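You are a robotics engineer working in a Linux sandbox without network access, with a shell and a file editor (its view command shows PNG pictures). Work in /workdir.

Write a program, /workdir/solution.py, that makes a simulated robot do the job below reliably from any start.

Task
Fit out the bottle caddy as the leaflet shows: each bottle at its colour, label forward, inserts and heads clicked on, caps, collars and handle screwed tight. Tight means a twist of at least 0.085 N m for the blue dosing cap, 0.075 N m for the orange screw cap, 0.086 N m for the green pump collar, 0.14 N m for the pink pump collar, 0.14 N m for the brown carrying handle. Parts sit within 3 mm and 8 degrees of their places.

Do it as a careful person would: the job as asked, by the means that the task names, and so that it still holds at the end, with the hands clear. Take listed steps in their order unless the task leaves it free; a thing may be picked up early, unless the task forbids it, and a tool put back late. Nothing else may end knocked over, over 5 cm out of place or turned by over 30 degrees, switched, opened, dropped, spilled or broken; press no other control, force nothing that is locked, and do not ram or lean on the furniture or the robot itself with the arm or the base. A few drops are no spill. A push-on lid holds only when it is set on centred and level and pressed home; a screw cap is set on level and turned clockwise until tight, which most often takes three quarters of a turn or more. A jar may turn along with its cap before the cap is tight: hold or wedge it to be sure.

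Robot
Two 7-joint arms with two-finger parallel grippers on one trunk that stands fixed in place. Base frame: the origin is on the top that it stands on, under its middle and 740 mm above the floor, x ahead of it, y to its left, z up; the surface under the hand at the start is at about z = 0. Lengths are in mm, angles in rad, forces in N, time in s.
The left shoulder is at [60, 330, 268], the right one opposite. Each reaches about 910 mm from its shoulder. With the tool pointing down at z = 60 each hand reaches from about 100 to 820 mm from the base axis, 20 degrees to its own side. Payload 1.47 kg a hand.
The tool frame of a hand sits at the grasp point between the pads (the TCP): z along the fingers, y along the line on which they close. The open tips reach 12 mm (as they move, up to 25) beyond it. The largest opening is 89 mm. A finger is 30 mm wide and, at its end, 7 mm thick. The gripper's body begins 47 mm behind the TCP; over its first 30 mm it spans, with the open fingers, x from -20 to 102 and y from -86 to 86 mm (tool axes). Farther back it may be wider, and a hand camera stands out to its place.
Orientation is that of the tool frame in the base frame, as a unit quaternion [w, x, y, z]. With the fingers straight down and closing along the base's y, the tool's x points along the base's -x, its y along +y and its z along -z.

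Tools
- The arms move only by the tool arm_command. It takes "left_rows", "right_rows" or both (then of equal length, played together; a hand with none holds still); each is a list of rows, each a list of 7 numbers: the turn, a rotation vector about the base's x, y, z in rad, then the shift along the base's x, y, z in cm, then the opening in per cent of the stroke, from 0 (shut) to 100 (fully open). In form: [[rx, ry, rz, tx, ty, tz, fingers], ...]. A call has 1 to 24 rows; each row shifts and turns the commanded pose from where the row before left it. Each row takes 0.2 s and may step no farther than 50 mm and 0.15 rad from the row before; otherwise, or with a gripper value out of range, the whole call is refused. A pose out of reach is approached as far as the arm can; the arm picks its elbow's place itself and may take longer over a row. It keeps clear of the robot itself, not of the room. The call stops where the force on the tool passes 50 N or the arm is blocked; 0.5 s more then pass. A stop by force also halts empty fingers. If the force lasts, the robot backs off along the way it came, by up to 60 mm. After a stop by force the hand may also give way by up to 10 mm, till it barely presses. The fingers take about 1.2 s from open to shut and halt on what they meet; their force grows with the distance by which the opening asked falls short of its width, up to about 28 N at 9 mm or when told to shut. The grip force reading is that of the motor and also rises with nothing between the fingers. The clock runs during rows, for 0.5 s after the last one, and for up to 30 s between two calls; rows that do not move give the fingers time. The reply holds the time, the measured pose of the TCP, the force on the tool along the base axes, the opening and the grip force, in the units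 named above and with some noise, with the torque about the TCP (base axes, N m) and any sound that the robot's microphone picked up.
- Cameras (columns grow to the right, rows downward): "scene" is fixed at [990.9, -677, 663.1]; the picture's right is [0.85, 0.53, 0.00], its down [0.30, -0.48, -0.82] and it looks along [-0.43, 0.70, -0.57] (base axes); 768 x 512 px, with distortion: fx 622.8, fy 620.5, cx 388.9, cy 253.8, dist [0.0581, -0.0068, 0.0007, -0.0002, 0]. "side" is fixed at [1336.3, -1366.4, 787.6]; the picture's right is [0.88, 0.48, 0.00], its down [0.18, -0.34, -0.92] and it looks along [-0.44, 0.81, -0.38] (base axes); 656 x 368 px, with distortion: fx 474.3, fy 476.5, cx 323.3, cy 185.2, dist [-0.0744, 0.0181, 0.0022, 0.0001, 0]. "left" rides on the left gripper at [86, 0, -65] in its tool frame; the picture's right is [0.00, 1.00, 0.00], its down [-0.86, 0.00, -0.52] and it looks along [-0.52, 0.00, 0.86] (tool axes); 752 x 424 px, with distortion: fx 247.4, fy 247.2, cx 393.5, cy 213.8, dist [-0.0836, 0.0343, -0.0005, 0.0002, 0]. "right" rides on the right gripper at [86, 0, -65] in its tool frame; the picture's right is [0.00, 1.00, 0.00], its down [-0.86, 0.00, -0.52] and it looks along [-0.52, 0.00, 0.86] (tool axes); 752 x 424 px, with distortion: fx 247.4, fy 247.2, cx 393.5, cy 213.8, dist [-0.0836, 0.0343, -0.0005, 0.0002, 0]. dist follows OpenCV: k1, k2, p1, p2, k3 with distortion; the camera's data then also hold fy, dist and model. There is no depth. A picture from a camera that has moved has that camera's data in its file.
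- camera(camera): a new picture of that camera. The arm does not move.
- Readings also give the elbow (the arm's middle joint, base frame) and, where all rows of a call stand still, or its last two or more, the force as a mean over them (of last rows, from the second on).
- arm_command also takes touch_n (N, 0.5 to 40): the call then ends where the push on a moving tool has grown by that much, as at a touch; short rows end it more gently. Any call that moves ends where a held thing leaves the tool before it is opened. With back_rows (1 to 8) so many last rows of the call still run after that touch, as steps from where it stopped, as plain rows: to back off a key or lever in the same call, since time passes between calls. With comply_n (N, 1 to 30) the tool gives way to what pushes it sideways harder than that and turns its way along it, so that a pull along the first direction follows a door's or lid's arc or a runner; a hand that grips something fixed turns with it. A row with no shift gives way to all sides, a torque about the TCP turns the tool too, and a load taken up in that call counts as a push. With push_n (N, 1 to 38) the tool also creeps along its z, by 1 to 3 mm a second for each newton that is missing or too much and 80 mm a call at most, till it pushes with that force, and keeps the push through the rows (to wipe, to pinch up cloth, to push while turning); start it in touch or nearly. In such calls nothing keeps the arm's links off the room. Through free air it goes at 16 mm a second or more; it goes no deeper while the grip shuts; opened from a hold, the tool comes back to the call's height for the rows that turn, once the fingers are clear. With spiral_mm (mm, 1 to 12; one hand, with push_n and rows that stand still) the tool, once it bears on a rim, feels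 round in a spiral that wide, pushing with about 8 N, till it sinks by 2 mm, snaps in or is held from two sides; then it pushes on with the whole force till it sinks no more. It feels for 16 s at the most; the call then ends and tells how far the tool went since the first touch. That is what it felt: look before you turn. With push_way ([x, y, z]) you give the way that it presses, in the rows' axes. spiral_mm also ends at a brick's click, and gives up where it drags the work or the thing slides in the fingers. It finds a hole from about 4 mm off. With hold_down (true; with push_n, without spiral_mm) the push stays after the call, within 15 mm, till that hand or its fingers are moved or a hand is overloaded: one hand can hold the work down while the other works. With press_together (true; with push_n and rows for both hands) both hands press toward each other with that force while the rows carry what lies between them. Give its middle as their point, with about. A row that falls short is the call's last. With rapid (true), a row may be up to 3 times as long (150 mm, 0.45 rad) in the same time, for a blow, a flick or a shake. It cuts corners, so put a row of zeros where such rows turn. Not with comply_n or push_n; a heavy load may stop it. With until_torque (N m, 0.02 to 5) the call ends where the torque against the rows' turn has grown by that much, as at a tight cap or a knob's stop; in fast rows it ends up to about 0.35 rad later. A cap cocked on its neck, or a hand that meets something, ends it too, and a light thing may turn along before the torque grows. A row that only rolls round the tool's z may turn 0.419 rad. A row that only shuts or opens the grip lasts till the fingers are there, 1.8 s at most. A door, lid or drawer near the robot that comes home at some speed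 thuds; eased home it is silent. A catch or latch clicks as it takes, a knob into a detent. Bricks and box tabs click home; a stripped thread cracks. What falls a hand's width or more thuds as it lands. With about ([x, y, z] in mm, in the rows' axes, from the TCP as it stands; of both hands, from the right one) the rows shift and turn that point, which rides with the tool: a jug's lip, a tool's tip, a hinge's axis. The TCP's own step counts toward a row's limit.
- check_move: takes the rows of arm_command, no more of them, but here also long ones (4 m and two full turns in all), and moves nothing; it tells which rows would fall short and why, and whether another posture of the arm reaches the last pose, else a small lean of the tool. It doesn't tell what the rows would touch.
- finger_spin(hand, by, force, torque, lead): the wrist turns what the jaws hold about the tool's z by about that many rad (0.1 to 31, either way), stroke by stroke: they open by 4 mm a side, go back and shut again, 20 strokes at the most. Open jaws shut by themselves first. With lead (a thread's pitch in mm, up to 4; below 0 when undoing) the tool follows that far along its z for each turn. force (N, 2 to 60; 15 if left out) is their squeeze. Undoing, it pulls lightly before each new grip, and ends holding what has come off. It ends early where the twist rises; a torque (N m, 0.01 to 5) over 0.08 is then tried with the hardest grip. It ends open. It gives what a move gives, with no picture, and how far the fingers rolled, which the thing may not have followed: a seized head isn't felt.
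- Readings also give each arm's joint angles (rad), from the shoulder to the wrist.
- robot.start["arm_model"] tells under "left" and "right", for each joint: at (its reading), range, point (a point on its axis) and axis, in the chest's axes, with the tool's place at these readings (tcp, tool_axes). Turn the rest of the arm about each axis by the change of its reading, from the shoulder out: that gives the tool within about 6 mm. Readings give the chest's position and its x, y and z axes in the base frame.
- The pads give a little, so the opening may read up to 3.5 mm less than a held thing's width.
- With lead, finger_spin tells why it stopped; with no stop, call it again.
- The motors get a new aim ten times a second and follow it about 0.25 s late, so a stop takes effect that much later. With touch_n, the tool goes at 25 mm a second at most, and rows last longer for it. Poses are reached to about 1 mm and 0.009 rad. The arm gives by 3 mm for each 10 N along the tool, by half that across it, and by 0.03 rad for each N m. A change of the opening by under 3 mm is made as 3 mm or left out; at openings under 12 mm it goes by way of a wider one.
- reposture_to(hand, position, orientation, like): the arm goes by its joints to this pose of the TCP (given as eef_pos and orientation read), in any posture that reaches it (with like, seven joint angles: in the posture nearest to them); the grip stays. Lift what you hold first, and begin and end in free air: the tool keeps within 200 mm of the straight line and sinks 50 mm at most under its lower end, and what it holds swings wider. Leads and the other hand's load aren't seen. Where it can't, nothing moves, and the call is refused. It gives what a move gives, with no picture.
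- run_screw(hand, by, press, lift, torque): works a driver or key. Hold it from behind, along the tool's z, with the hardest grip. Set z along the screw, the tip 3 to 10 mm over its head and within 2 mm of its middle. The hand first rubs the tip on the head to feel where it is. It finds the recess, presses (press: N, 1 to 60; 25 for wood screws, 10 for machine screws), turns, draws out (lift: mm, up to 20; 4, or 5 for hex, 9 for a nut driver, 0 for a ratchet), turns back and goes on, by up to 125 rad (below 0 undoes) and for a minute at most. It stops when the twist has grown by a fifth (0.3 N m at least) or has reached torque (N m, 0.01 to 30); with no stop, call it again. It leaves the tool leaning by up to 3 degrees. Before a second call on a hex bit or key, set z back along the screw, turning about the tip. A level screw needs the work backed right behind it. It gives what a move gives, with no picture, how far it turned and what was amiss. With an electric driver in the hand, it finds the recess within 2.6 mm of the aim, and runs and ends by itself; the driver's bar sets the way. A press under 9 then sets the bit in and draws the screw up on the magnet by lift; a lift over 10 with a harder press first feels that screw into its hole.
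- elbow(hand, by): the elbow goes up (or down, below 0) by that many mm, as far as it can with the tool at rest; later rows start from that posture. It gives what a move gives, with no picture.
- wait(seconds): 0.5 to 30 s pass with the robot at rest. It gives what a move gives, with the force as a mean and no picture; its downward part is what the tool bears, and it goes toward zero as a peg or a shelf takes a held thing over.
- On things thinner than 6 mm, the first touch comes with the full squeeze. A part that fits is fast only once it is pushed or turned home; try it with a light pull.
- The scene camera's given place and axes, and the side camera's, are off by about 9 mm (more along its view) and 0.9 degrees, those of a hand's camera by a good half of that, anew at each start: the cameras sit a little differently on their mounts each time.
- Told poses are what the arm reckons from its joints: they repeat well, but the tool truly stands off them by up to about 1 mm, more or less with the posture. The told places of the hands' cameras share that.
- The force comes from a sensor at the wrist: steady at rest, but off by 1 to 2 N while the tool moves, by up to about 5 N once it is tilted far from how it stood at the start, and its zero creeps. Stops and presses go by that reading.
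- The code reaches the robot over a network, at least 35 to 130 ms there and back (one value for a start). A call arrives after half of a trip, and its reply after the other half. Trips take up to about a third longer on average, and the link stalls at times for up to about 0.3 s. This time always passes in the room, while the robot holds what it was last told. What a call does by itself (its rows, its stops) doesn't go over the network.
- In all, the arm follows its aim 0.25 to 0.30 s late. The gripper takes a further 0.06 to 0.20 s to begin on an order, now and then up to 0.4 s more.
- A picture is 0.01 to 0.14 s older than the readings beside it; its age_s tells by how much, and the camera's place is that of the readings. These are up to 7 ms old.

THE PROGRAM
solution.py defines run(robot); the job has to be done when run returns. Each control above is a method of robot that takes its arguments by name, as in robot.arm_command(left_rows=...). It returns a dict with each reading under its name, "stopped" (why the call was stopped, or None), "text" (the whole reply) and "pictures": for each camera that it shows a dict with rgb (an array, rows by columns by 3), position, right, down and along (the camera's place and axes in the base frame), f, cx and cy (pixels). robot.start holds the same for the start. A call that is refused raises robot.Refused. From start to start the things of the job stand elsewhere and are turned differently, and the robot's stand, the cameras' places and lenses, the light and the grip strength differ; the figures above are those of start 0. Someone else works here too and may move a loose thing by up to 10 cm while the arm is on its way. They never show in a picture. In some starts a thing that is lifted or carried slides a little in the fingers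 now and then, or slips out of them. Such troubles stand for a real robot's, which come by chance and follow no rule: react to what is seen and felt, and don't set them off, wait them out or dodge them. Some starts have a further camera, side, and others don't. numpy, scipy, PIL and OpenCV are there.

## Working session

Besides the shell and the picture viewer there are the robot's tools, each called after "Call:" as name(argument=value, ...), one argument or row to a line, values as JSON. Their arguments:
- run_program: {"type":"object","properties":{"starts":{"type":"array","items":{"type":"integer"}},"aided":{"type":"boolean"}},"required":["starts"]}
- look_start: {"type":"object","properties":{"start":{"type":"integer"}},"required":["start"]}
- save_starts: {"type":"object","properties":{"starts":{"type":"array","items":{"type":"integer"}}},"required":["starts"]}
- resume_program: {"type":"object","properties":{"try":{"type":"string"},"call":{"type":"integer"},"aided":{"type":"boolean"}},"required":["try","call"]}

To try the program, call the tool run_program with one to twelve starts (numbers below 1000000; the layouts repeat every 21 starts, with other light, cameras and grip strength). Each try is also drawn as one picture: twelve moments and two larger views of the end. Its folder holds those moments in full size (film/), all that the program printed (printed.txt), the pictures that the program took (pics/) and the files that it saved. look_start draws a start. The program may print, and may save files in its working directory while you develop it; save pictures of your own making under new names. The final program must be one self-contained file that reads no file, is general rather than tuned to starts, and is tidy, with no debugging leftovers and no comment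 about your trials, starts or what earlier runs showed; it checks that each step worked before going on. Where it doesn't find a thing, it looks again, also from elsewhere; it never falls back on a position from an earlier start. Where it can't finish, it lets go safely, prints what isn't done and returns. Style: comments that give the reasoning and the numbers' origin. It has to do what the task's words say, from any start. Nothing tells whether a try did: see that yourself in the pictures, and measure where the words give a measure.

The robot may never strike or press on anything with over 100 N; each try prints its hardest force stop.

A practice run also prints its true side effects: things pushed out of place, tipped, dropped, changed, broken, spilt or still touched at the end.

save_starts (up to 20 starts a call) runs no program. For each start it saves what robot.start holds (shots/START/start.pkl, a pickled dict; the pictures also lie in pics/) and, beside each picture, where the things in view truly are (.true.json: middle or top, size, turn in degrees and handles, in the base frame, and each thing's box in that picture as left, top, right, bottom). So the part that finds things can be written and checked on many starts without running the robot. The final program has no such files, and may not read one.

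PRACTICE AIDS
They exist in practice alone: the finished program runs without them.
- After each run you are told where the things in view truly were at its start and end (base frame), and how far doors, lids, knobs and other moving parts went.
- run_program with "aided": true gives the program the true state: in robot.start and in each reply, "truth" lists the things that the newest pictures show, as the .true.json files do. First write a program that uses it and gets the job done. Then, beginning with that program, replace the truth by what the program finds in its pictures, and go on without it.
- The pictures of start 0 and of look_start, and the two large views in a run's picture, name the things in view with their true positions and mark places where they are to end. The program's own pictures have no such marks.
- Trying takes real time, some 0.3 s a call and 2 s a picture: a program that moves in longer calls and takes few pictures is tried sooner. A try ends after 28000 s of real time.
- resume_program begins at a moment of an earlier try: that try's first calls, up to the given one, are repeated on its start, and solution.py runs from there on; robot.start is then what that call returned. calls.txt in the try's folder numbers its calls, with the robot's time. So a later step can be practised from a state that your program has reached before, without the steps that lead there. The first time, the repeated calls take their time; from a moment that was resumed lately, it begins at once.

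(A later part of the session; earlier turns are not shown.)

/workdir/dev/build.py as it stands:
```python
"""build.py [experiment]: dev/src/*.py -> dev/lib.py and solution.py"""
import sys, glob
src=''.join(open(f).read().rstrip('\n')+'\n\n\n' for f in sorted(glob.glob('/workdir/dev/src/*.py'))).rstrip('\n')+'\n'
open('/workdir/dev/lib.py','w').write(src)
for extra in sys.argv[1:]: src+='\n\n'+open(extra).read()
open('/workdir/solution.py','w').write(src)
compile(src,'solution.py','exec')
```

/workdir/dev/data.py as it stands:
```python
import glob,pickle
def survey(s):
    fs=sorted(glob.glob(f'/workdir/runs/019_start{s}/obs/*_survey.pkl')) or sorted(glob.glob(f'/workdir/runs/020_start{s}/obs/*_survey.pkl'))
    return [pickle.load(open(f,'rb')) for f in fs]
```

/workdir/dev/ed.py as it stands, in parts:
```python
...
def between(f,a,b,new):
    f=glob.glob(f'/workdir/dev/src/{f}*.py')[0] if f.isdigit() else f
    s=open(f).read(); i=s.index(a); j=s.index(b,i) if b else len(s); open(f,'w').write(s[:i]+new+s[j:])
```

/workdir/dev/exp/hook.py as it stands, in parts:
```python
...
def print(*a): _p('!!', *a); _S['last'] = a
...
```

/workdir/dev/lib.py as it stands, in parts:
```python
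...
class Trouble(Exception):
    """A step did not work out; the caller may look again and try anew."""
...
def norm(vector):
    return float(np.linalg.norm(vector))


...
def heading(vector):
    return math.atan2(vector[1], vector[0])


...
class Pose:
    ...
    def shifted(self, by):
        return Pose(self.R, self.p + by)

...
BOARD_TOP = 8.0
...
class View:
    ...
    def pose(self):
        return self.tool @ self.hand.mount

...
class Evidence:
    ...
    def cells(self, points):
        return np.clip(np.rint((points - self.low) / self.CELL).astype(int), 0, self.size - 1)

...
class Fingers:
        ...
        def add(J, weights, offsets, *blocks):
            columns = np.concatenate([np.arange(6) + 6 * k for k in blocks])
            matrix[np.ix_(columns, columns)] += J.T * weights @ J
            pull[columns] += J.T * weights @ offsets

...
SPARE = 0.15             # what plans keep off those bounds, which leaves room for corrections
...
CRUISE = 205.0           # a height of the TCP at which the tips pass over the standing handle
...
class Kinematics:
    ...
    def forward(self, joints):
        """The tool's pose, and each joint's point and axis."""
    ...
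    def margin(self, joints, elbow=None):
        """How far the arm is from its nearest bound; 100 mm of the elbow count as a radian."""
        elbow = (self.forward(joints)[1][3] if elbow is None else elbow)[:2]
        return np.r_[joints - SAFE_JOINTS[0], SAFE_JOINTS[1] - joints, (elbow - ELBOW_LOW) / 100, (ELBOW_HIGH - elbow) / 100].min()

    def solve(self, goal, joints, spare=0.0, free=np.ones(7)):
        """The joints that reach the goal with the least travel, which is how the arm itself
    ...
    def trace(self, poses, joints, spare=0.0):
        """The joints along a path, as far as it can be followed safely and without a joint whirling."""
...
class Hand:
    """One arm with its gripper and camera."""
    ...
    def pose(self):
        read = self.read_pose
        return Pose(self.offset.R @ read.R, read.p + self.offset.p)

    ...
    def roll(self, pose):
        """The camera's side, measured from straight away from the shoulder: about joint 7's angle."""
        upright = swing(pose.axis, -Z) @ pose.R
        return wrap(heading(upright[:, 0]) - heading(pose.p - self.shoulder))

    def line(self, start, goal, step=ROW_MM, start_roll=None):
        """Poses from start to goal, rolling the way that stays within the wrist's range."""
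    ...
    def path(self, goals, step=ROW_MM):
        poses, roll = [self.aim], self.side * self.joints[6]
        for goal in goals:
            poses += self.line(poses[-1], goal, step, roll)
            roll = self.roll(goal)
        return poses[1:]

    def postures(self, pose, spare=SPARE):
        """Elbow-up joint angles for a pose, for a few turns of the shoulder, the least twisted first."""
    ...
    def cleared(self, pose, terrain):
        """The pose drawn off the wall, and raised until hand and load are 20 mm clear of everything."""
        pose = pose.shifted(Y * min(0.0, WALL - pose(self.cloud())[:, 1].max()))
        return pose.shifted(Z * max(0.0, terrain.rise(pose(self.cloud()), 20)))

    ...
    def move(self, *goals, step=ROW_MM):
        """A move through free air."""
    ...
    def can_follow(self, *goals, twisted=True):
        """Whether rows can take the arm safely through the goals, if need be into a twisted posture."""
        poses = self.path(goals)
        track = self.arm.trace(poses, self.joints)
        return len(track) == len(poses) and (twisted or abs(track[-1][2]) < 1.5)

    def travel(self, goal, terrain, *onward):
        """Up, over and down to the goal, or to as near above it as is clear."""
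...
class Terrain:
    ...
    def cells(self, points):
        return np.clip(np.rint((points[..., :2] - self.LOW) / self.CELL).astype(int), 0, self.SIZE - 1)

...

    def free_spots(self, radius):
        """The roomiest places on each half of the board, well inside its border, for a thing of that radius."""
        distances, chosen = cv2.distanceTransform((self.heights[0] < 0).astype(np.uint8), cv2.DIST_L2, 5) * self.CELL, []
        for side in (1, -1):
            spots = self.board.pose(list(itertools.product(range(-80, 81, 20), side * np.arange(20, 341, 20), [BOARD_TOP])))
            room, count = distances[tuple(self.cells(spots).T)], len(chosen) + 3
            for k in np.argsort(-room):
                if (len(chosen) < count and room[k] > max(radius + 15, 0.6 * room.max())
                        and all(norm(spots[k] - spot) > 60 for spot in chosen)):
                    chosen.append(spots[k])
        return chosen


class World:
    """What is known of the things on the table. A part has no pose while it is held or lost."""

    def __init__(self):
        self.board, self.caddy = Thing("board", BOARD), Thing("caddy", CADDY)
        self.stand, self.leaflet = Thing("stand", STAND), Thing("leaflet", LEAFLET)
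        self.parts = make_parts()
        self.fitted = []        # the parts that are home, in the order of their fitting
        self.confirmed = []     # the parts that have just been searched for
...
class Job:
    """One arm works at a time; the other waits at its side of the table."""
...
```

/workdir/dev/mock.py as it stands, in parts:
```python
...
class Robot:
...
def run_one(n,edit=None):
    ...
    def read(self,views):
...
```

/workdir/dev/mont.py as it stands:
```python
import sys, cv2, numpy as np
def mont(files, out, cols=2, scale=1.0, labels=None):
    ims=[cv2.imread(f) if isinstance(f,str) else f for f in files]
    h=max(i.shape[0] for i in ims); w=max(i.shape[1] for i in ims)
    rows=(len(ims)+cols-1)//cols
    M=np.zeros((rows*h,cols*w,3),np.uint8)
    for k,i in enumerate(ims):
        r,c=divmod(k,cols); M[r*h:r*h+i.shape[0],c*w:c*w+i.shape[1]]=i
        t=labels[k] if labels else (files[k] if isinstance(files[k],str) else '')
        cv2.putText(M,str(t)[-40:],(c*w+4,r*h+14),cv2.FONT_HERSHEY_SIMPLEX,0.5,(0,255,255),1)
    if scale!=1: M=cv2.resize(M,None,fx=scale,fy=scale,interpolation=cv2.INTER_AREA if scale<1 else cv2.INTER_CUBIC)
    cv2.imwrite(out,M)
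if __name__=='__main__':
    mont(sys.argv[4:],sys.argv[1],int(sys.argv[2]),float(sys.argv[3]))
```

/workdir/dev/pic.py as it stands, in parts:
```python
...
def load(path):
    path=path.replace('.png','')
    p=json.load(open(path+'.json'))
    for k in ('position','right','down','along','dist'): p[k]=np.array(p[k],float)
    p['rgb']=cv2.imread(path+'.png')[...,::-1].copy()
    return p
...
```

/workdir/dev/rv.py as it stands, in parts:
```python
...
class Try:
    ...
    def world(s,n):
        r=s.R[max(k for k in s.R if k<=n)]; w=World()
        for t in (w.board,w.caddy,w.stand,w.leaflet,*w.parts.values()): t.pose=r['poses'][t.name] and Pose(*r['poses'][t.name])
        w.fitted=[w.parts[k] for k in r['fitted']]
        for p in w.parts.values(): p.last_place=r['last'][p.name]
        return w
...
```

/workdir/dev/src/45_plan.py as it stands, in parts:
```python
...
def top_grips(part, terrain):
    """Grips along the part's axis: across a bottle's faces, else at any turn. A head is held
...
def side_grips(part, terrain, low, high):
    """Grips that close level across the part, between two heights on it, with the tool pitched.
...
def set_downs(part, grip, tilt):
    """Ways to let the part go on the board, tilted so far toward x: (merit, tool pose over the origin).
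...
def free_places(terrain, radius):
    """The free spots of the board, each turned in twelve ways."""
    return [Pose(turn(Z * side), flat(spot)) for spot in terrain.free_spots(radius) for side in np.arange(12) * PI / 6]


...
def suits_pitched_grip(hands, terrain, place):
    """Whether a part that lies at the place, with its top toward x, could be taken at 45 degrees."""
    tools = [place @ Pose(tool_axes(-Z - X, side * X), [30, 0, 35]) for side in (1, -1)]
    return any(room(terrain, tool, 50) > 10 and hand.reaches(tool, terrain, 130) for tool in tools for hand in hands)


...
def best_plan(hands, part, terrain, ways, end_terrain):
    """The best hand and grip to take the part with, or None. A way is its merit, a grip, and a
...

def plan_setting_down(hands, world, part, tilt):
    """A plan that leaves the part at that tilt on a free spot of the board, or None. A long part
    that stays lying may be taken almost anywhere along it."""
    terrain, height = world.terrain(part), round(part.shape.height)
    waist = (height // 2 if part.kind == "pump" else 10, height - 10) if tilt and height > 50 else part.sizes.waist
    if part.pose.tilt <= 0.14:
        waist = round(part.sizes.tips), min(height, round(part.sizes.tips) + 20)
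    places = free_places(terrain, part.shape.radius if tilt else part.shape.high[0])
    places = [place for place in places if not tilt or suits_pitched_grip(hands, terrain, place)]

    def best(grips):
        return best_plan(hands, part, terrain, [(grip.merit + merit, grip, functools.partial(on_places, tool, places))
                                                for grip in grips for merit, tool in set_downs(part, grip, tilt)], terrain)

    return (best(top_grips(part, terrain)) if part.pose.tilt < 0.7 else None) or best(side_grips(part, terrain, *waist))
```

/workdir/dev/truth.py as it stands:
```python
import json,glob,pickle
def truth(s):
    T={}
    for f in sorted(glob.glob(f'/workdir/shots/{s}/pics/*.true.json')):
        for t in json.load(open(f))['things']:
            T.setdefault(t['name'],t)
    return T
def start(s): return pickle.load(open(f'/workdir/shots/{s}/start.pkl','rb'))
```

```bash
cd /workdir/dev; python - <<'EOF'
from ed import *
between('40','    def free_spots','class World','''    def free_spots(self, radius):
        """The two roomiest places on each quarter of the board, well inside its border, for a thing of that radius."""
        distances, chosen = cv2.distanceTransform((self.heights[0] < 0).astype(np.uint8), cv2.DIST_L2, 5) * self.CELL, []
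        for stretch in np.array_split(np.arange(-340, 341, 20), 4):
            spots = self.board.pose(list(itertools.product(range(-80, 81, 20), stretch, [BOARD_TOP])))
            room, count = distances[tuple(self.cells(spots).T)], len(chosen) + 2
            for k in np.argsort(-room):
                if (len(chosen) < count and room[k] > max(radius + 15, 0.6 * room.max())
                        and all(norm(spots[k] - spot) > 60 for spot in chosen)):
                    chosen.append(spots[k])
        return chosen


''')
s=open('src/45_plan.py').read(); i=s.index('def plan_setting_down')
open('src/45_plan.py','w').write(s[:i]+'''def plan_setting_down(hands, world, part, tilt):
    """A plan that leaves the part at that tilt on a free spot of the board, or None. A long part
    that stays lying may be taken almost anywhere along it, but a pump by its dip tube only at need."""
    terrain, height = world.terrain(part), round(part.shape.height)
    if part.pose.tilt <= 0.14:
        waists = [(round(part.sizes.tips), min(height, round(part.sizes.tips) + 20))]
    elif tilt and height > 50:
        waists = [(55, 100), (10, 40)] if part.kind == "pump" else [(10, height - 10)]
    else:
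        waists = [part.sizes.waist]
    places = free_places(terrain, part.shape.radius if tilt else part.shape.high[0])
    places = [place for place in places if not tilt or suits_pitched_grip(hands, terrain, place)]

    def best(grips):
        return best_plan(hands, part, terrain, [(grip.merit + merit, grip, functools.partial(on_places, tool, places))
                                                for grip in grips for merit, tool in set_downs(part, grip, tilt)], terrain)

    plan = best(top_grips(part, terrain)) if part.pose.tilt < 0.7 else None
    for waist in waists:
        plan = plan or best(side_grips(part, terrain, *waist))
    return plan
''')
EOF
cat ed.py; python build.py; python t_pump.py 9 15 | grep -v "^ "; (python mock.py 9 2>&1 | tail -8 | cut -c1-900) & (python mock.py 15 2>&1 | tail -8| cut -c1-900); wait
```

```text
import glob
def sub(f,a,b,n=1):
    f=glob.glob(f'/workdir/dev/src/{f}*.py')[0] if f.isdigit() else f
    s=open(f).read(); assert s.count(a)>=1,(f,a); open(f,'w').write(s.replace(a,b) if n==0 else s.replace(a,b,n))
def between(f,a,b,new):
    f=glob.glob(f'/workdir/dev/src/{f}*.py')[0] if f.isdigit() else f
    s=open(f).read(); i=s.index(a); j=s.index(b,i) if b else len(s); open(f,'w').write(s[:i]+new+s[j:])
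9 [539.03 332.47   6.84] [0.92 0.37 0.11] stand [400.44 187.92   8.  ] board [489.34 -69.02  -0.  ]
fit 183 grips
shift 761 grips
48 20
False True
15 [471.11 352.52  20.25] [-0.73 -0.67  0.11] stand [400.39 287.05   8.  ] board [489.96  29.72  -0.  ]
fit 275 grips
shift 1269 grips
48 27
False False
9 t1467 cpu39 15 246 1152 j1 0.16 j7 2.74  pink pump t83 l tool0>0 w28 room20; pink pump t83 r tool27>56 w34 room20; brown handle t88 l tool0>0 w22 room20; brown handle t88 l tool35>53 w16 room20
blue bottle: the right arm has no safe posture for a move
15 t1651 cpu49 24 280 1304 j1 0.21 j7 2.77  blue bottle t90 r tool55>35 w45 room20; blue bottle t90 r tool55>35 w45 room20; blue insert t35 r tool0>11 w30 room10; pink pump t83 l tool15>15 w5 room10; pink pump t83 r tool55>28 w34 room20; brown handle t84 l tool27>57 w16 room17
```

```bash
cd /workdir/dev; cat > a_.py <<'EOF'
import mock, lib, traceback
from off import *
ot=lib.Hand.travel
def tr(self,goal,terrain,*on):
    try: return ot(self,goal,terrain,*on)
    except lib.Trouble:
        print([f.name for f in traceback.extract_stack()[-5:]]); print('aim',self.aim.p,self.aim.axis,'roll',self.roll(self.aim),'J',self.joints,'goal',goal.p,goal.axis,self.roll(goal), 'load',self.load and self.load.name)
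        print('postures',list(self.postures(goal,0.03)))
        route=self.route(goal,terrain); print('route',route[0].p,route[-1].p,len(route)); P=self.path(route[1:]+list(on)); print(len(P),len(self.arm.trace(P,self.joints)))
        pickle.dump((self.aim,self.joints,goal,on),open('/tmp/tr.pkl','wb'))
        for lift in (20,60,100,150):
            raised=[p.shifted(lift*Z) for p in route]; way_in=self.path(raised)
            way_out = [pose for a, b in itertools.pairwise([*on[::-1], route[-1], raised[-1]]) for pose in self.line(a, b)]
            print(lift,len(way_in),len(self.arm.trace(way_in,self.joints,-0.05)),len(way_out),[len(self.arm.trace(way_out,j)) for j in self.postures([route[-1],*on][-1],0.03)])
        sys.exit()
lib.Hand.travel=tr
mock.run_one(15)
EOF
python a_.py
```

```text
['shift', 'pick2', 'pick', 'look_over_tool', 'tr']
aim [ 301.86 -477.61   74.35] [ 0.  0. -1.] roll 1.6785224331853543 J [ 0.39 -0.59 -1.06  2.84 -0.77  0.78 -1.12] goal [ 312.92 -454.15   44.01] [ 0.35  0.74 -0.57] 1.5868839186331005 load None
postures [array([ 1.2 , -0.36, -2.24,  2.6 ,  0.61,  0.99, -2.63]), array([ 1.5 , -0.28, -2.52,  2.59,  0.72,  1.06, -2.73])]
route [ 301.86 -477.61   74.35] [ 312.92 -454.15   89.1 ] 8
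9 2
20 8 2 3 [3, 3]
60 9 1 4 [4, 4]
100 10 1 5 [5, 5]
150 11 1 6 [6, 6]
```

```bash
cd /workdir/dev; cat > a_.py <<'EOF'
import mock, lib, traceback
from off import *
rb=mock.Robot(15); job=lib.Job(rb); h=job.hands[0]
aim,J,goal,on=pickle.load(open('/tmp/tr.pkl','rb'))
print(J,h.arm.margin(J),h.arm.forward(J)[1][3])
for z in range(20,200,20):
    J=h.arm.solve(aim.shifted(Z*z),J,-9); print(z,J,round(h.arm.margin(J),2),h.arm.forward(J)[1][3])
print([ (j,h.arm.margin(j)) for j in h.postures(aim)])
EOF
python a_.py
```

```text
[ 0.39 -0.59 -1.06  2.84 -0.77  0.78 -1.12] 0.18543503385128368 [ -55.31 -426.35  524.99]
20 [ 0.35 -0.67 -0.99  2.82 -0.74  0.88 -1.13] 0.15 [ -74.67 -426.53  515.34]
40 [ 0.33 -0.73 -0.93  2.8  -0.71  0.97 -1.13] 0.05 [ -89.58 -426.39  506.68]
60 [ 0.32 -0.79 -0.88  2.77 -0.68  1.05 -1.14] -0.07 [-102.43 -425.88  498.35]
80 [ 0.31 -0.83 -0.83  2.74 -0.64  1.13 -1.14] -0.15 [-110.39 -426.03  492.47]
100 [ 0.31 -0.86 -0.79  2.7  -0.61  1.19 -1.15] -0.21 [-116.06 -426.17  487.99]
120 [ 0.32 -0.88 -0.75  2.66 -0.58  1.26 -1.15] -0.25 [-119.75 -426.38  484.89]
140 [ 0.32 -0.89 -0.71  2.62 -0.55  1.32 -1.16] -0.27 [-121.8  -426.6   483.08]
160 [ 0.33 -0.9  -0.68  2.57 -0.52  1.37 -1.16] -0.27 [-122.48 -426.76  482.44]
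180 [ 0.33 -0.9  -0.65  2.52 -0.5   1.43 -1.16] -0.27 [-121.98 -426.81  482.84]
[(array([ 0.4 , -0.61, -1.08,  2.84, -0.79,  0.79, -1.11]), np.float64(0.19999999999999996)), (array([ 1.5 ,  0.8 , -1.91,  2.81,  0.98,  0.95, -2.39]), np.float64(0.2890650589257602))]
```

```bash
cd /workdir/dev; python - <<'EOF'
from ed import *
between('30','    def postures(','    def cleared(','''    def postures(self, pose, spare=SPARE, rise=0.0):
        """Elbow-up joint angles for a pose from which the tool can go up by that much, for a few
        turns of the shoulder, the least twisted first."""
        inward = -self.side * heading(pose.p - self.shoulder)
        upward = [pose.shifted(Z * z) for z in np.linspace(0, rise, 2 + int(rise / 40))[1:]]
        for first in max(inward, 0.6) + np.array([0, 0.3, -0.2, 0.6, 0.9]):
            seed = [first, 0.1, inward - first, 1.8, 0.0, 1.1, self.side * self.roll(pose)]
            joints = self.arm.solve(pose, seed, spare, free=np.arange(7) > 0)
            if joints is not None and len(self.arm.trace(upward, joints, spare)) == len(upward):
                yield joints

    def reaches(self, pose, terrain, rise=0.0):
        """Whether the arm can be at the pose, with the forearm (55 mm in radius) clear, and go up
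        from there by that much. Failing takes long, so it is remembered for all poses close by."""
        key = (self.name, *np.rint(pose.p / 20), *np.rint(pose.R.ravel() * 10), round(rise / 40))
        if key not in terrain.unreachable and norm(pose.p - self.shoulder) < 910:
            for joints in self.postures(pose, SPARE, rise):
                points = self.arm.forward(joints)[1]
                forearm = np.linspace(points[3], points[5], 8)[:, None] + 55 * np.array([X, -X, Y, -Y, -Z])
                if terrain.rise(forearm.reshape(-1, 3), 10) < 0:
                    return True
        terrain.unreachable.add(key)
        return False

''')
between('30','    def travel(','            tracks = sorted(','''    def travel(self, goal, terrain, *onward):
        """Up, over and down to the goal, or to as near above it as is clear. If it can, the arm
        arrives in a posture that lets it go on as told, and then 100 mm up again."""
        route = self.route(goal, terrain)
        if route[0].p[2] > self.aim.p[2] + 1:
            self.move(route[0], step=20)
        for attempt in range(6):
            last = [*route, *onward][-1]
            rise = np.clip(CRUISE - last.p[2], 0, 100 * (attempt < 3))
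            if self.can_follow(*route[1:], *onward, last.shifted(rise * Z), twisted=attempt > 0):
                return self.move(*route[1:])
            with contextlib.suppress(Refusal):
                self.swing_to(route, onward, terrain, list(self.postures(last, 0.03, rise)), attempt)
            route = self.route(goal, terrain)
        raise Trouble(f"the {self.name} arm has no safe posture for a move")

    def swing_to(self, route, onward, terrain, postures, skip):
        """Left to itself the elbow drifts, and on this route a joint would leave its safe range. So
        the arm goes by its joints, from as far along as need be and high enough to be clear, to where
        it will end in one of the postures. It does not land exactly: skip passes over those tried."""
        for lift in (20, 60, 100, 150):
            raised = [pose.shifted(lift * Z) for pose in route]
            way_in = self.path(raised)
            way_out = [pose for a, b in itertools.pairwise([*onward[::-1], route[-1], raised[-1]]) for pose in self.line(a, b)]
            ahead = self.arm.trace(way_in, self.joints, -0.05)
            tracks = [self.arm.trace(way_out, joints) for joints in postures]
''')
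EOF
python build.py; cat mockall.sh; bash mockall.sh 2>&1 | cut -c1-260
```

```text
cd /workdir/dev; python build.py
timeout 570 python mock.py 0 1 2 3 4 5 6 7 8 9 > /tmp/m1.txt 2>&1 &
timeout 570 python mock.py 10 11 12 13 14 15 16 17 19 20 > /tmp/m2.txt 2>&1; wait
cat /tmp/m1.txt /tmp/m2.txt | sed 's/ w[0-9]* room/ r/g; s/ tool/ /g; s/brown handle/H/g; s/pink pump/P/g; s/blue bottle/B/g; s/blue insert/I/g; s/np.float64//g' | cut -c1-330
0 t1549 cpu37 20 250 1187 j1 0.21 j7 2.74  B t90 r 35>55 r20; I t29 r 15>32 r20; P t84 l 27>57 r20; H t82 l 27>55 r20
1 t1511 cpu39 18 256 1197 j1 0.26 j7 2.75  P t84 l 0>0 r20; P t84 l 49>35 r19; H t90 l 0>0 r14; H t90 l 35>55 r20
2 t1469 cpu34 8 236 1104 j1 0.24 j7 2.86  P t83 l 0>0 r10; P t83 r 55>28 r20; H t85 r 49>36 r14
3 t1600 cpu44 18 270 1251 j1 0.21 j7 2.75  B t90 l 15>15 r14; B t90 r 42>48 r20; I t39 r 15>42 r20; P t83 l 27>56 r10; H t90 l 0>0 r14; H t90 l 35>55 r20
4 t1424 cpu31 14 232 1100 j1 0.24 j7 2.75  B t91 r 35>56 r20; P t85 l 49>36 r11
5 t1453 cpu30 15 240 1123 j1 0.28 j7 2.74  P t83 l 55>28 r18; green collar t27 l 15>42 r20; H t88 l 55>33 r4
6 t1397 cpu29 13 226 1066 j1 0.23 j7 2.75  P t84 l 27>57 r20; H t83 l 42>41 r15
7 t1518 cpu34 24 250 1189 j1 0.21 j7 2.74  I t25 r 15>28 r20; P t83 l 27>56 r20; green head t92 l 35>33 r20; H t84 r 55>29 r20
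8 t1452 cpu32 18 236 1121 j1 0.24 j7 2.77  P t84 l 27>57 r20; H t91 l 15>15 r20; H t91 l 35>56 r20
9 t1465 cpu36 16 246 1154 j1 0.16 j7 2.75  P t83 l 0>0 r20; P t83 r 27>56 r20; H t88 l 0>0 r20; H t88 l 35>53 r20
10 t1532 cpu32 18 250 1180 j1 0.24 j7 2.76  B t91 l 49>42 r10; I t41 r 15>50 r20; P t84 l 35>49 r20; H t85 r 35>50 r13
11 t1406 cpu32 10 232 1086 j1 0.19 j7 2.75  P t84 l 0>0 r19; P t84 l 55>29 r17
12 t1498 cpu34 18 250 1177 j1 0.20 j7 2.75  I t69 l 0>39 r20; P t84 l 27>57 r20; pink head t90 l 15>39 r20; H t88 r 55>33 r14
13 t1666 cpu48 23 280 1310 j1 0.17 j7 2.74  orange bottle t90 r 0>0 r20; orange bottle t90 r 35>55 r20; I t25 r 15>28 r20; P t91 l 0>0 r20; P t91 r 55>36 r20; H t91 l 15>15 r20; H t91 l 35>56 r20
14 t1634 cpu40 21 274 1278 j1 0.21 j7 2.77  I t30 r 15>33 r20; P t83 l 27>56 r20; green collar t24 l 15>33 r20; pink head t26 l 26>0 r20; H t88 r 0>0 r15; H t88 r 55>33 r20
15 t1609 cpu42 25 270 1275 j1 0.23 j7 2.73  B t90 r 55>35 r20; I t35 r 0>11 r10; P t83 l 15>15 r10; P t83 r 55>28 r20; H t84 l 27>57 r17
16 t1424 cpu33 15 236 1109 j1 0.26 j7 2.75  P t84 l 49>35 r6; H t88 l 0>0 r20; H t88 l 35>53 r20
17 t1602 cpu39 21 270 1264 j1 0.26 j7 2.75  B t91 r 55>36 r20; I t26 r 15>29 r20; P t83 l 27>56 r20; green head t90 l 0>0 r20; green head t90 l 27>39 r20; H t91 l 35>56 r14
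19 t1538 cpu38 23 256 1206 j1 0.21 j7 2.81  B t91 r 15>15 r20; B t91 r 42>49 r20; P t84 l 27>57 r18; H t91 l 0>0 r14; H t91 l 35>56 r20
20 t1606 cpu42 21 270 1266 j1 0.21 j7 2.82  B t90 r 30>30 r20; B t90 r 55>35 r20; I t35 l 15>38 r20; P t85 l 35>50 r15; H t91 l 0>0 r20; H t91 l 35>56 r20
```

```bash
cd /workdir/dev
python build.py exp/hook.py; python -c "import ast;ast.parse(open('/workdir/solution.py').read())"; ls ../runs | tail -3; df -h /workdir | tail -1; free -m | head -2
```

```text
031_start35
031_start38
031_start7
/dev/vda        252G  4.7G   77G   6% /
               total        used        free      shared  buff/cache   available
Mem:            3984         340        3713          13         109        3643
```

Call:
run_program(
  starts=[9,10,11,14,15,16,17,18],
  aided=true,
)

```text
start 9: the program ran to its end; ended at 1910 s after 1287 calls; force stops 0; side effects: none; picture: runs/032_start9/film.png
truly, at the start (base frame, mm): wooden bottle caddy middle [431.0, -47.0, 33.0], turned 122.0 degrees; blue bottle middle [348.0, -434.0, 58.0], turned 20.0 degrees; green bottle middle [476.0, -286.0, 58.0], turned 90.0 degrees; orange bottle middle [491.0, -432.0, 58.0], turned 76.0 degrees; pink bottle middle [366.0, -248.0, 58.0], turned 88.0 degrees; thin spray pump middle [400.0, 145.0, 71.0], turned 90.0 degrees; thick foam pump middle [590.0, 351.0, 13.0], turned 141.0 degrees; pale blue pour spout middle [625.0, -415.0, 19.0], turned 55.0 degrees; blue dosing cap middle [561.0, -371.0, 24.0], turned -116.0 degrees; pale orange dropper plug middle [587.0, -106.0, 17.0], turned 113.0 degrees; orange screw cap middle [590.0, -212.0, 22.0], turned 90.0 degrees; green pump collar middle [646.0, 120.0, 17.0], turned -28.0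 degrees; green spray head middle [639.0, 194.0, 17.0], turned 1.0 degrees; pink pump collar middle [484.0, 158.0, 17.0], turned -139.0 degrees; pink foam head middle [546.0, 270.0, 17.0], turned 81.0 degrees; brown carrying handle middle [576.0, -11.0, 22.0], turned -136.0 degrees
truly, at the end (base frame, mm): wooden bottle caddy middle [432.0, -47.0, 33.0], turned 122.0 degrees; blue bottle middle [495.0, -149.0, 66.0], turned 123.0 degrees; green bottle middle [459.0, -90.0, 66.0], turned 120.0 degrees; orange bottle middle [406.0, -5.0, 66.0], turned 122.0 degrees; pink bottle middle [369.0, 55.0, 66.0], turned 121.0 degrees; thin spray pump middle [458.0, -91.0, 83.0], turned 58.0 degrees; thick foam pump middle [369.0, 55.0, 83.0], turned 121.0 degrees; pale blue pour spout middle [495.0, -149.0, 119.0], turned 74.0 degrees; blue dosing cap middle [495.0, -149.0, 119.0], turned -94.0 degrees; pale orange dropper plug middle [406.0, -5.0, 117.0], turned 144.0 degrees; orange screw cap middle [406.0, -5.0, 117.0], turned 156.0 degrees; green pump collar middle [459.0, -90.0, 112.0], turned -15.0 degrees; green spray head middle [459.0, -90.0, 139.0], turned 123.0 degrees; pink pump collar middle [369.0, 55.0, 112.0], turned -161.0 degrees; pink foam head middle [374.0, 58.0, 139.0], turned 121.0 degrees; brown carrying handle middle [432.0, -47.0, 122.0], turned 74.0 degrees
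('The caddy is fitted out.',) cpu 169 325MB

start 10: the program ran to its end; ended at 1694 s after 1098 calls; force stops 0; side effects: none; picture: runs/032_start10/film.png
truly, at the start (base frame, mm): wooden bottle caddy middle [423.0, -71.0, 33.0], turned 91.0 degrees; blue bottle middle [252.0, -343.0, 22.0], turned -93.0 degrees; green bottle middle [470.0, -289.0, 58.0], turned 151.0 degrees; orange bottle middle [518.0, -375.0, 58.0], turned 74.0 degrees; pink bottle middle [368.0, -273.0, 58.0], turned -22.0 degrees; thin spray pump middle [395.0, 143.0, 71.0], turned 91.0 degrees; thick foam pump middle [460.0, 398.0, 13.0], turned -126.0 degrees; pale blue pour spout middle [656.0, -73.0, 15.0], turned 110.0 degrees; blue dosing cap middle [602.0, -311.0, 24.0], turned -155.0 degrees; pale orange dropper plug middle [536.0, -201.0, 17.0], turned 145.0 degrees; orange screw cap middle [568.0, -101.0, 22.0], turned -170.0 degrees; green pump collar middle [559.0, 151.0, 17.0], turned 85.0 degrees; green spray head middle [640.0, 281.0, 17.0], turned 76.0 degrees; pink pump collar middle [534.0, 84.0, 17.0], turned 159.0 degrees; pink foam head middle [476.0, 255.0, 17.0], turned -136.0 degrees; brown carrying handle middle [602.0, 5.0, 20.0], turned 55.0 degrees
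truly, at the end (base frame, mm): wooden bottle caddy middle [423.0, -73.0, 33.0], turned 89.0 degrees; blue bottle middle [252.0, -343.0, 22.0], turned -93.0 degrees; green bottle middle [423.0, -122.0, 66.0], turned 90.0 degrees; orange bottle middle [424.0, -22.0, 66.0], turned 91.0 degrees; pink bottle middle [424.0, 48.0, 66.0], turned 90.0 degrees; thin spray pump middle [423.0, -122.0, 83.0], turned 83.0 degrees; thick foam pump middle [424.0, 47.0, 83.0], turned -25.0 degrees; pale blue pour spout middle [657.0, -73.0, 15.0], turned 114.0 degrees; blue dosing cap middle [603.0, -311.0, 24.0], turned -155.0 degrees; pale orange dropper plug middle [424.0, -22.0, 117.0], turned 175.0 degrees; orange screw cap middle [424.0, -22.0, 117.0], turned -142.0 degrees; green pump collar middle [423.0, -122.0, 112.0], turned 105.0 degrees; green spray head middle [424.0, -122.0, 139.0], turned 92.0 degrees; pink pump collar middle [424.0, 48.0, 112.0], turned 127.0 degrees; pink foam head middle [430.0, 47.0, 140.0], turned 88.0 degrees; brown carrying handle middle [423.0, -73.0, 122.0], turned -49.0 degrees
('Not done: blue bottle, blue cap, blue insert.',) cpu 159 285MB

start 11: the program ran to its end; ended at 1798 s after 1229 calls; force stops 0; side effects: none; picture: runs/032_start11/film.png
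truly, at the start (base frame, mm): wooden bottle caddy middle [425.0, -70.0, 33.0], turned 90.0 degrees; blue bottle middle [385.0, -378.0, 58.0], turned -159.0 degrees; green bottle middle [509.0, -243.0, 58.0], turned 160.0 degrees; orange bottle middle [474.0, -391.0, 58.0], turned 78.0 degrees; pink bottle middle [424.0, -264.0, 58.0], turned -86.0 degrees; thin spray pump middle [400.0, 145.0, 71.0], turned 90.0 degrees; thick foam pump middle [449.0, 314.0, 20.0], turned -17.0 degrees; pale blue pour spout middle [629.0, -404.0, 19.0], turned 179.0 degrees; blue dosing cap middle [561.0, -395.0, 24.0], turned 71.0 degrees; pale orange dropper plug middle [505.0, -15.0, 17.0], turned 84.0 degrees; orange screw cap middle [542.0, -149.0, 22.0], turned 7.0 degrees; green pump collar middle [589.0, 76.0, 17.0], turned -34.0 degrees; green spray head middle [613.0, 241.0, 17.0], turned 150.0 degrees; pink pump collar middle [468.0, 174.0, 17.0], turned 9.0 degrees; pink foam head middle [523.0, 272.0, 17.0], turned 62.0 degrees; brown carrying handle middle [575.0, 25.0, 84.0], turned 90.0 degrees
truly, at the end (base frame, mm): wooden bottle caddy middle [427.0, -69.0, 33.0], turned 89.0 degrees; blue bottle middle [425.0, -189.0, 66.0], turned 90.0 degrees; green bottle middle [426.0, -119.0, 66.0], turned 91.0 degrees; orange bottle middle [427.0, -19.0, 66.0], turned 91.0 degrees; pink bottle middle [427.0, 51.0, 66.0], turned 89.0 degrees; thin spray pump middle [425.0, -119.0, 83.0], turned 47.0 degrees; thick foam pump middle [428.0, 51.0, 83.0], turned -45.0 degrees; pale blue pour spout middle [425.0, -189.0, 119.0], turned -168.0 degrees; blue dosing cap middle [425.0, -189.0, 119.0], turned 98.0 degrees; pale orange dropper plug middle [427.0, -19.0, 117.0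], turned 53.0 degrees; orange screw cap middle [427.0, -19.0, 117.0], turned 39.0 degrees; green pump collar middle [426.0, -119.0, 112.0], turned -72.0 degrees; green spray head middle [427.0, -119.0, 139.0], turned 87.0 degrees; pink pump collar middle [427.0, 51.0, 112.0], turned -34.0 degrees; pink foam head middle [434.0, 51.0, 139.0], turned 90.0 degrees; brown carrying handle middle [427.0, -69.0, 122.0], turned 69.0 degrees
('The caddy is fitted out.',) cpu 155 289MB

start 14: the program ran to its end; ended at 1837 s after 1301 calls; force stops 0; side effects: none; picture: runs/032_start14/film.png
truly, at the start (base frame, mm): wooden bottle caddy middle [425.0, -70.0, 33.0], turned 90.0 degrees; blue bottle middle [340.0, -408.0, 58.0], turned -81.0 degrees; green bottle middle [510.0, -266.0, 58.0], turned 148.0 degrees; orange bottle middle [476.0, -370.0, 58.0], turned -42.0 degrees; pink bottle middle [400.0, -285.0, 58.0], turned 90.0 degrees; thin spray pump middle [400.0, 145.0, 71.0], turned 90.0 degrees; thick foam pump middle [498.0, 244.0, 20.0], turned 6.0 degrees; pale blue pour spout middle [659.0, -195.0, 15.0], turned -100.0 degrees; blue dosing cap middle [590.0, -357.0, 24.0], turned 90.0 degrees; pale orange dropper plug middle [535.0, -152.0, 17.0], turned -114.0 degrees; orange screw cap middle [590.0, -212.0, 22.0], turned 90.0 degrees; green pump collar middle [658.0, 159.0, 14.0], turned -69.0 degrees; green spray head middle [611.0, 235.0, 17.0], turned 178.0 degrees; pink pump collar middle [479.0, 131.0, 17.0], turned 51.0 degrees; pink foam head middle [505.0, 323.0, 17.0], turned 5.0 degrees; brown carrying handle middle [529.0, 2.0, 22.0], turned 126.0 degrees
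truly, at the end (base frame, mm): wooden bottle caddy middle [425.0, -69.0, 33.0], turned 90.0 degrees; blue bottle middle [425.0, -189.0, 66.0], turned 91.0 degrees; green bottle middle [425.0, -119.0, 66.0], turned 91.0 degrees; orange bottle middle [425.0, -19.0, 66.0], turned 92.0 degrees; pink bottle middle [425.0, 52.0, 66.0], turned 90.0 degrees; thin spray pump middle [425.0, -119.0, 84.0], turned 60.0 degrees; thick foam pump middle [426.0, 52.0, 83.0], turned -5.0 degrees; pale blue pour spout middle [425.0, -189.0, 119.0], turned -39.0 degrees; blue dosing cap middle [425.0, -189.0, 119.0], turned 121.0 degrees; pale orange dropper plug middle [425.0, -19.0, 117.0], turned -84.0 degrees; orange screw cap middle [425.0, -19.0, 117.0], turned 128.0 degrees; green pump collar middle [425.0, -119.0, 112.0], turned 7.0 degrees; green spray head middle [426.0, -119.0, 139.0], turned 91.0 degrees; pink pump collar middle [425.0, 52.0, 112.0], turned 0.0 degrees; pink foam head middle [432.0, 52.0, 140.0], turned 90.0 degrees; brown carrying handle middle [502.0, -412.0, 22.0], turned 105.0 degrees
('Not done: brown handle.',) cpu 183 300MB

start 15: the program ran to its end; ended at 1252 s after 937 calls; force stops 0; side effects: none; picture: runs/032_start15/film.png
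truly, at the start (base frame, mm): wooden bottle caddy middle [438.0, 13.0, 33.0], turned 79.0 degrees; blue bottle middle [332.0, -414.0, 22.0], turned -25.0 degrees; green bottle middle [500.0, -185.0, 58.0], turned 90.0 degrees; orange bottle middle [458.0, -340.0, 58.0], turned -1.0 degrees; pink bottle middle [400.0, -185.0, 58.0], turned 90.0 degrees; thin spray pump middle [400.0, 245.0, 71.0], turned 90.0 degrees; thick foam pump middle [430.0, 316.0, 26.0], turned -46.0 degrees; pale blue pour spout middle [658.0, -1.0, 15.0], turned 110.0 degrees; blue dosing cap middle [609.0, -313.0, 24.0], turned -19.0 degrees; pale orange dropper plug middle [564.0, 72.0, 17.0], turned 90.0 degrees; orange screw cap middle [551.0, -112.0, 22.0], turned 12.0 degrees; green pump collar middle [637.0, 250.0, 17.0], turned 167.0 degrees; green spray head middle [537.0, 341.0, 17.0], turned 85.0 degrees; pink pump collar middle [511.0, 262.0, 17.0], turned -110.0 degrees; pink foam head middle [485.0, 327.0, 17.0], turned 8.0 degrees; brown carrying handle middle [639.0, 93.0, 19.0], turned 5.0 degrees
truly, at the end (base frame, mm): wooden bottle caddy middle [438.0, 13.0, 33.0], turned 79.0 degrees; blue bottle middle [415.0, -105.0, 66.0], turned 80.0 degrees; green bottle middle [429.0, -36.0, 66.0], turned 80.0 degrees; orange bottle middle [448.0, 63.0, 66.0], turned 80.0 degrees; pink bottle middle [460.0, 131.0, 66.0], turned 80.0 degrees; thin spray pump middle [428.0, -36.0, 84.0], turned 63.0 degrees; thick foam pump middle [453.0, 293.0, 21.0], turned 179.0 degrees; pale blue pour spout middle [415.0, -105.0, 119.0], turned -122.0 degrees; blue dosing cap middle [415.0, -105.0, 119.0], turned 21.0 degrees; pale orange dropper plug middle [448.0, 63.0, 117.0],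 turned 82.0 degrees; orange screw cap middle [448.0, 63.0, 117.0], turned 41.0 degrees; green pump collar middle [637.0, 250.0, 17.0], turned 167.0 degrees; green spray head middle [537.0, 341.0, 17.0], turned 85.0 degrees; pink pump collar middle [550.0, 210.0, 17.0], turned -113.0 degrees; pink foam head middle [576.0, 287.0, 17.0], turned 62.0 degrees; brown carrying handle middle [639.0, 93.0, 19.0], turned 5.0 degrees
('Not done: brown handle, pink collar, green collar, pink pump, pink head, green head.',) cpu 189 311MB

start 16: the program ran to its end; ended at 1613 s after 1083 calls; force stops 0; side effects: none; picture: runs/032_start16/film.png
truly, at the start (base frame, mm): wooden bottle caddy middle [423.0, -62.0, 33.0], turned 92.0 degrees; blue bottle middle [358.0, -412.0, 58.0], turned -51.0 degrees; green bottle middle [504.0, -275.0, 58.0], turned 92.0 degrees; orange bottle middle [469.0, -351.0, 58.0], turned -171.0 degrees; pink bottle middle [404.0, -278.0, 58.0], turned 92.0 degrees; thin spray pump middle [392.0, 152.0, 71.0], turned 92.0 degrees; thick foam pump middle [448.0, 220.0, 20.0], turned -173.0 degrees; pale blue pour spout middle [646.0, -118.0, 19.0], turned 135.0 degrees; blue dosing cap middle [577.0, -355.0, 24.0], turned 85.0 degrees; pale orange dropper plug middle [577.0, -86.0, 17.0], turned 16.0 degrees; orange screw cap middle [536.0, -149.0, 22.0], turned -97.0 degrees; green pump collar middle [624.0, 111.0, 17.0], turned -154.0 degrees; green spray head middle [593.0, 293.0, 17.0], turned 24.0 degrees; pink pump collar middle [497.0, 155.0, 17.0], turned 92.0 degrees; pink foam head middle [500.0, 259.0, 17.0], turned -131.0 degrees; brown carrying handle middle [552.0, 12.0, 22.0], turned 52.0 degrees
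truly, at the end (base frame, mm): wooden bottle caddy middle [424.0, -62.0, 33.0], turned 92.0 degrees; blue bottle middle [427.0, -182.0, 66.0], turned 93.0 degrees; green bottle middle [426.0, -112.0, 66.0], turned 93.0 degrees; orange bottle middle [422.0, -12.0, 66.0], turned 92.0 degrees; pink bottle middle [420.0, 58.0, 66.0], turned 92.0 degrees; thin spray pump middle [425.0, -112.0, 84.0], turned 56.0 degrees; thick foam pump middle [449.0, 220.0, 20.0], turned -173.0 degrees; pale blue pour spout middle [427.0, -182.0, 119.0], turned 139.0 degrees; blue dosing cap middle [427.0, -182.0, 119.0], turned 113.0 degrees; pale orange dropper plug middle [422.0, -12.0, 117.0], turned 44.0 degrees; orange screw cap middle [422.0, -12.0, 117.0], turned -68.0 degrees; green pump collar middle [426.0, -112.0, 112.0], turned -129.0 degrees; green spray head middle [427.0, -112.0, 139.0], turned 94.0 degrees; pink pump collar middle [497.0, 155.0, 17.0], turned 92.0 degrees; pink foam head middle [500.0, 259.0, 17.0], turned -131.0 degrees; brown carrying handle middle [568.0, -130.0, 22.0], turned -16.0 degrees
('Not done: brown handle, pink collar, pink pump, pink head.',) cpu 205 298MB

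start 17: the program ran to its end; ended at 466 s after 309 calls; force stops 1, the hardest at 70 N; side effects: caddy laundry is still touched; picture: runs/032_start17/film.png
truly, at the start (base frame, mm): wooden bottle caddy middle [425.0, 30.0, 33.0], turned 90.0 degrees; blue bottle middle [415.0, -415.0, 22.0], turned -26.0 degrees; green bottle middle [509.0, -160.0, 58.0], turned 4.0 degrees; orange bottle middle [479.0, -271.0, 58.0], turned 148.0 degrees; pink bottle middle [412.0, -167.0, 58.0], turned 0.0 degrees; thin spray pump middle [400.0, 245.0, 71.0], turned 90.0 degrees; thick foam pump middle [633.0, 374.0, 21.0], turned -106.0 degrees; pale blue pour spout middle [661.0, -291.0, 14.0], turned 152.0 degrees; blue dosing cap middle [554.0, -264.0, 24.0], turned -152.0 degrees; pale orange dropper plug middle [500.0, -24.0, 17.0], turned -134.0 degrees; orange screw cap middle [579.0, -23.0, 22.0], turned 137.0 degrees; green pump collar middle [623.0, 237.0, 17.0], turned 150.0 degrees; green spray head middle [595.0, 446.0, 7.0], turned 177.0 degrees; pink pump collar middle [538.0, 263.0, 17.0], turned -60.0 degrees; pink foam head middle [487.0, 352.0, 17.0], turned -62.0 degrees; brown carrying handle middle [631.0, 116.0, 18.0], turned -34.0 degrees
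truly, at the end (base frame, mm): wooden bottle caddy middle [425.0, 30.0, 33.0], turned 90.0 degrees; blue bottle middle [421.0, -451.0, 204.0], turned 4.0 degrees; green bottle middle [425.0, -20.0, 66.0], turned 91.0 degrees; orange bottle middle [426.0, 79.0, 66.0], turned 90.0 degrees; pink bottle middle [425.0, 150.0, 66.0], turned 92.0 degrees; thin spray pump middle [400.0, 245.0, 71.0], turned 90.0 degrees; thick foam pump middle [633.0, 374.0, 21.0], turned -106.0 degrees; pale blue pour spout middle [661.0, -291.0, 14.0], turned 152.0 degrees; blue dosing cap middle [554.0, -264.0, 24.0], turned -152.0 degrees; pale orange dropper plug middle [500.0, -24.0, 17.0], turned -134.0 degrees; orange screw cap middle [579.0, -23.0, 22.0], turned 137.0 degrees; green pump collar middle [623.0, 237.0, 17.0], turned 150.0 degrees; green spray head middle [595.0, 446.0, 7.0], turned 177.0 degrees; pink pump collar middle [538.0, 263.0, 17.0], turned -60.0 degrees; pink foam head middle [487.0, 352.0, 17.0], turned -62.0 degrees; brown carrying handle middle [631.0, 116.0, 18.0], turned -34.0 degrees
green collar, pink pump, green pump, pink head, green head, blue insert, orange insert.',) cpu 104 330MB

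start 18: the program ran to its end; ended at 1885 s after 1313 calls; force stops 0; side effects: none; picture: runs/032_start18/film.png
truly, at the start (base frame, mm): wooden bottle caddy middle [389.0, 7.0, 33.0], turned 81.0 degrees; blue bottle middle [462.0, -336.0, 58.0], turned -15.0 degrees; green bottle middle [519.0, -139.0, 58.0], turned 41.0 degrees; orange bottle middle [478.0, -254.0, 58.0], turned 113.0 degrees; pink bottle middle [352.0, -200.0, 58.0], turned -172.0 degrees; thin spray pump middle [400.0, 245.0, 71.0], turned 90.0 degrees; thick foam pump middle [563.0, 429.0, 21.0], turned 34.0 degrees; pale blue pour spout middle [658.0, -173.0, 15.0], turned 86.0 degrees; blue dosing cap middle [607.0, -275.0, 24.0], turned 141.0 degrees; pale orange dropper plug middle [507.0, 84.0, 17.0], turned 26.0 degrees; orange screw cap middle [536.0, -43.0, 22.0], turned -34.0 degrees; green pump collar middle [601.0, 212.0, 17.0], turned -108.0 degrees; green spray head middle [637.0, 301.0, 17.0], turned 85.0 degrees; pink pump collar middle [511.0, 152.0, 17.0], turned -168.0 degrees; pink foam head middle [511.0, 325.0, 17.0], turned 90.0 degrees; brown carrying handle middle [631.0, 129.0, 18.0], turned -127.0 degrees
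truly, at the end (base frame, mm): wooden bottle caddy middle [389.0, 8.0, 33.0], turned 81.0 degrees; blue bottle middle [370.0, -111.0, 66.0], turned 82.0 degrees; green bottle middle [381.0, -41.0, 66.0], turned 82.0 degrees; orange bottle middle [397.0, 57.0, 66.0], turned 83.0 degrees; pink bottle middle [408.0, 127.0, 66.0], turned 81.0 degrees; thin spray pump middle [380.0, -41.0, 83.0], turned 2.0 degrees; thick foam pump middle [408.0, 127.0, 83.0], turned -58.0 degrees; pale blue pour spout middle [370.0, -111.0, 119.0], turned -172.0 degrees; blue dosing cap middle [370.0, -111.0, 119.0], turned 177.0 degrees; pale orange dropper plug middle [397.0, 57.0, 117.0], turned 20.0 degrees; orange screw cap middle [397.0, 57.0, 117.0], turned -7.0 degrees; green pump collar middle [381.0, -41.0, 112.0], turned -175.0 degrees; green spray head middle [382.0, -41.0, 139.0], turned 82.0 degrees; pink pump collar middle [408.0, 127.0, 112.0], turned -172.0 degrees; pink foam head middle [414.0, 126.0, 140.0], turned 80.0 degrees; brown carrying handle middle [389.0, 8.0, 122.0], turned -163.0 degrees
('The caddy is fitted out.',) cpu 166 326MB
```

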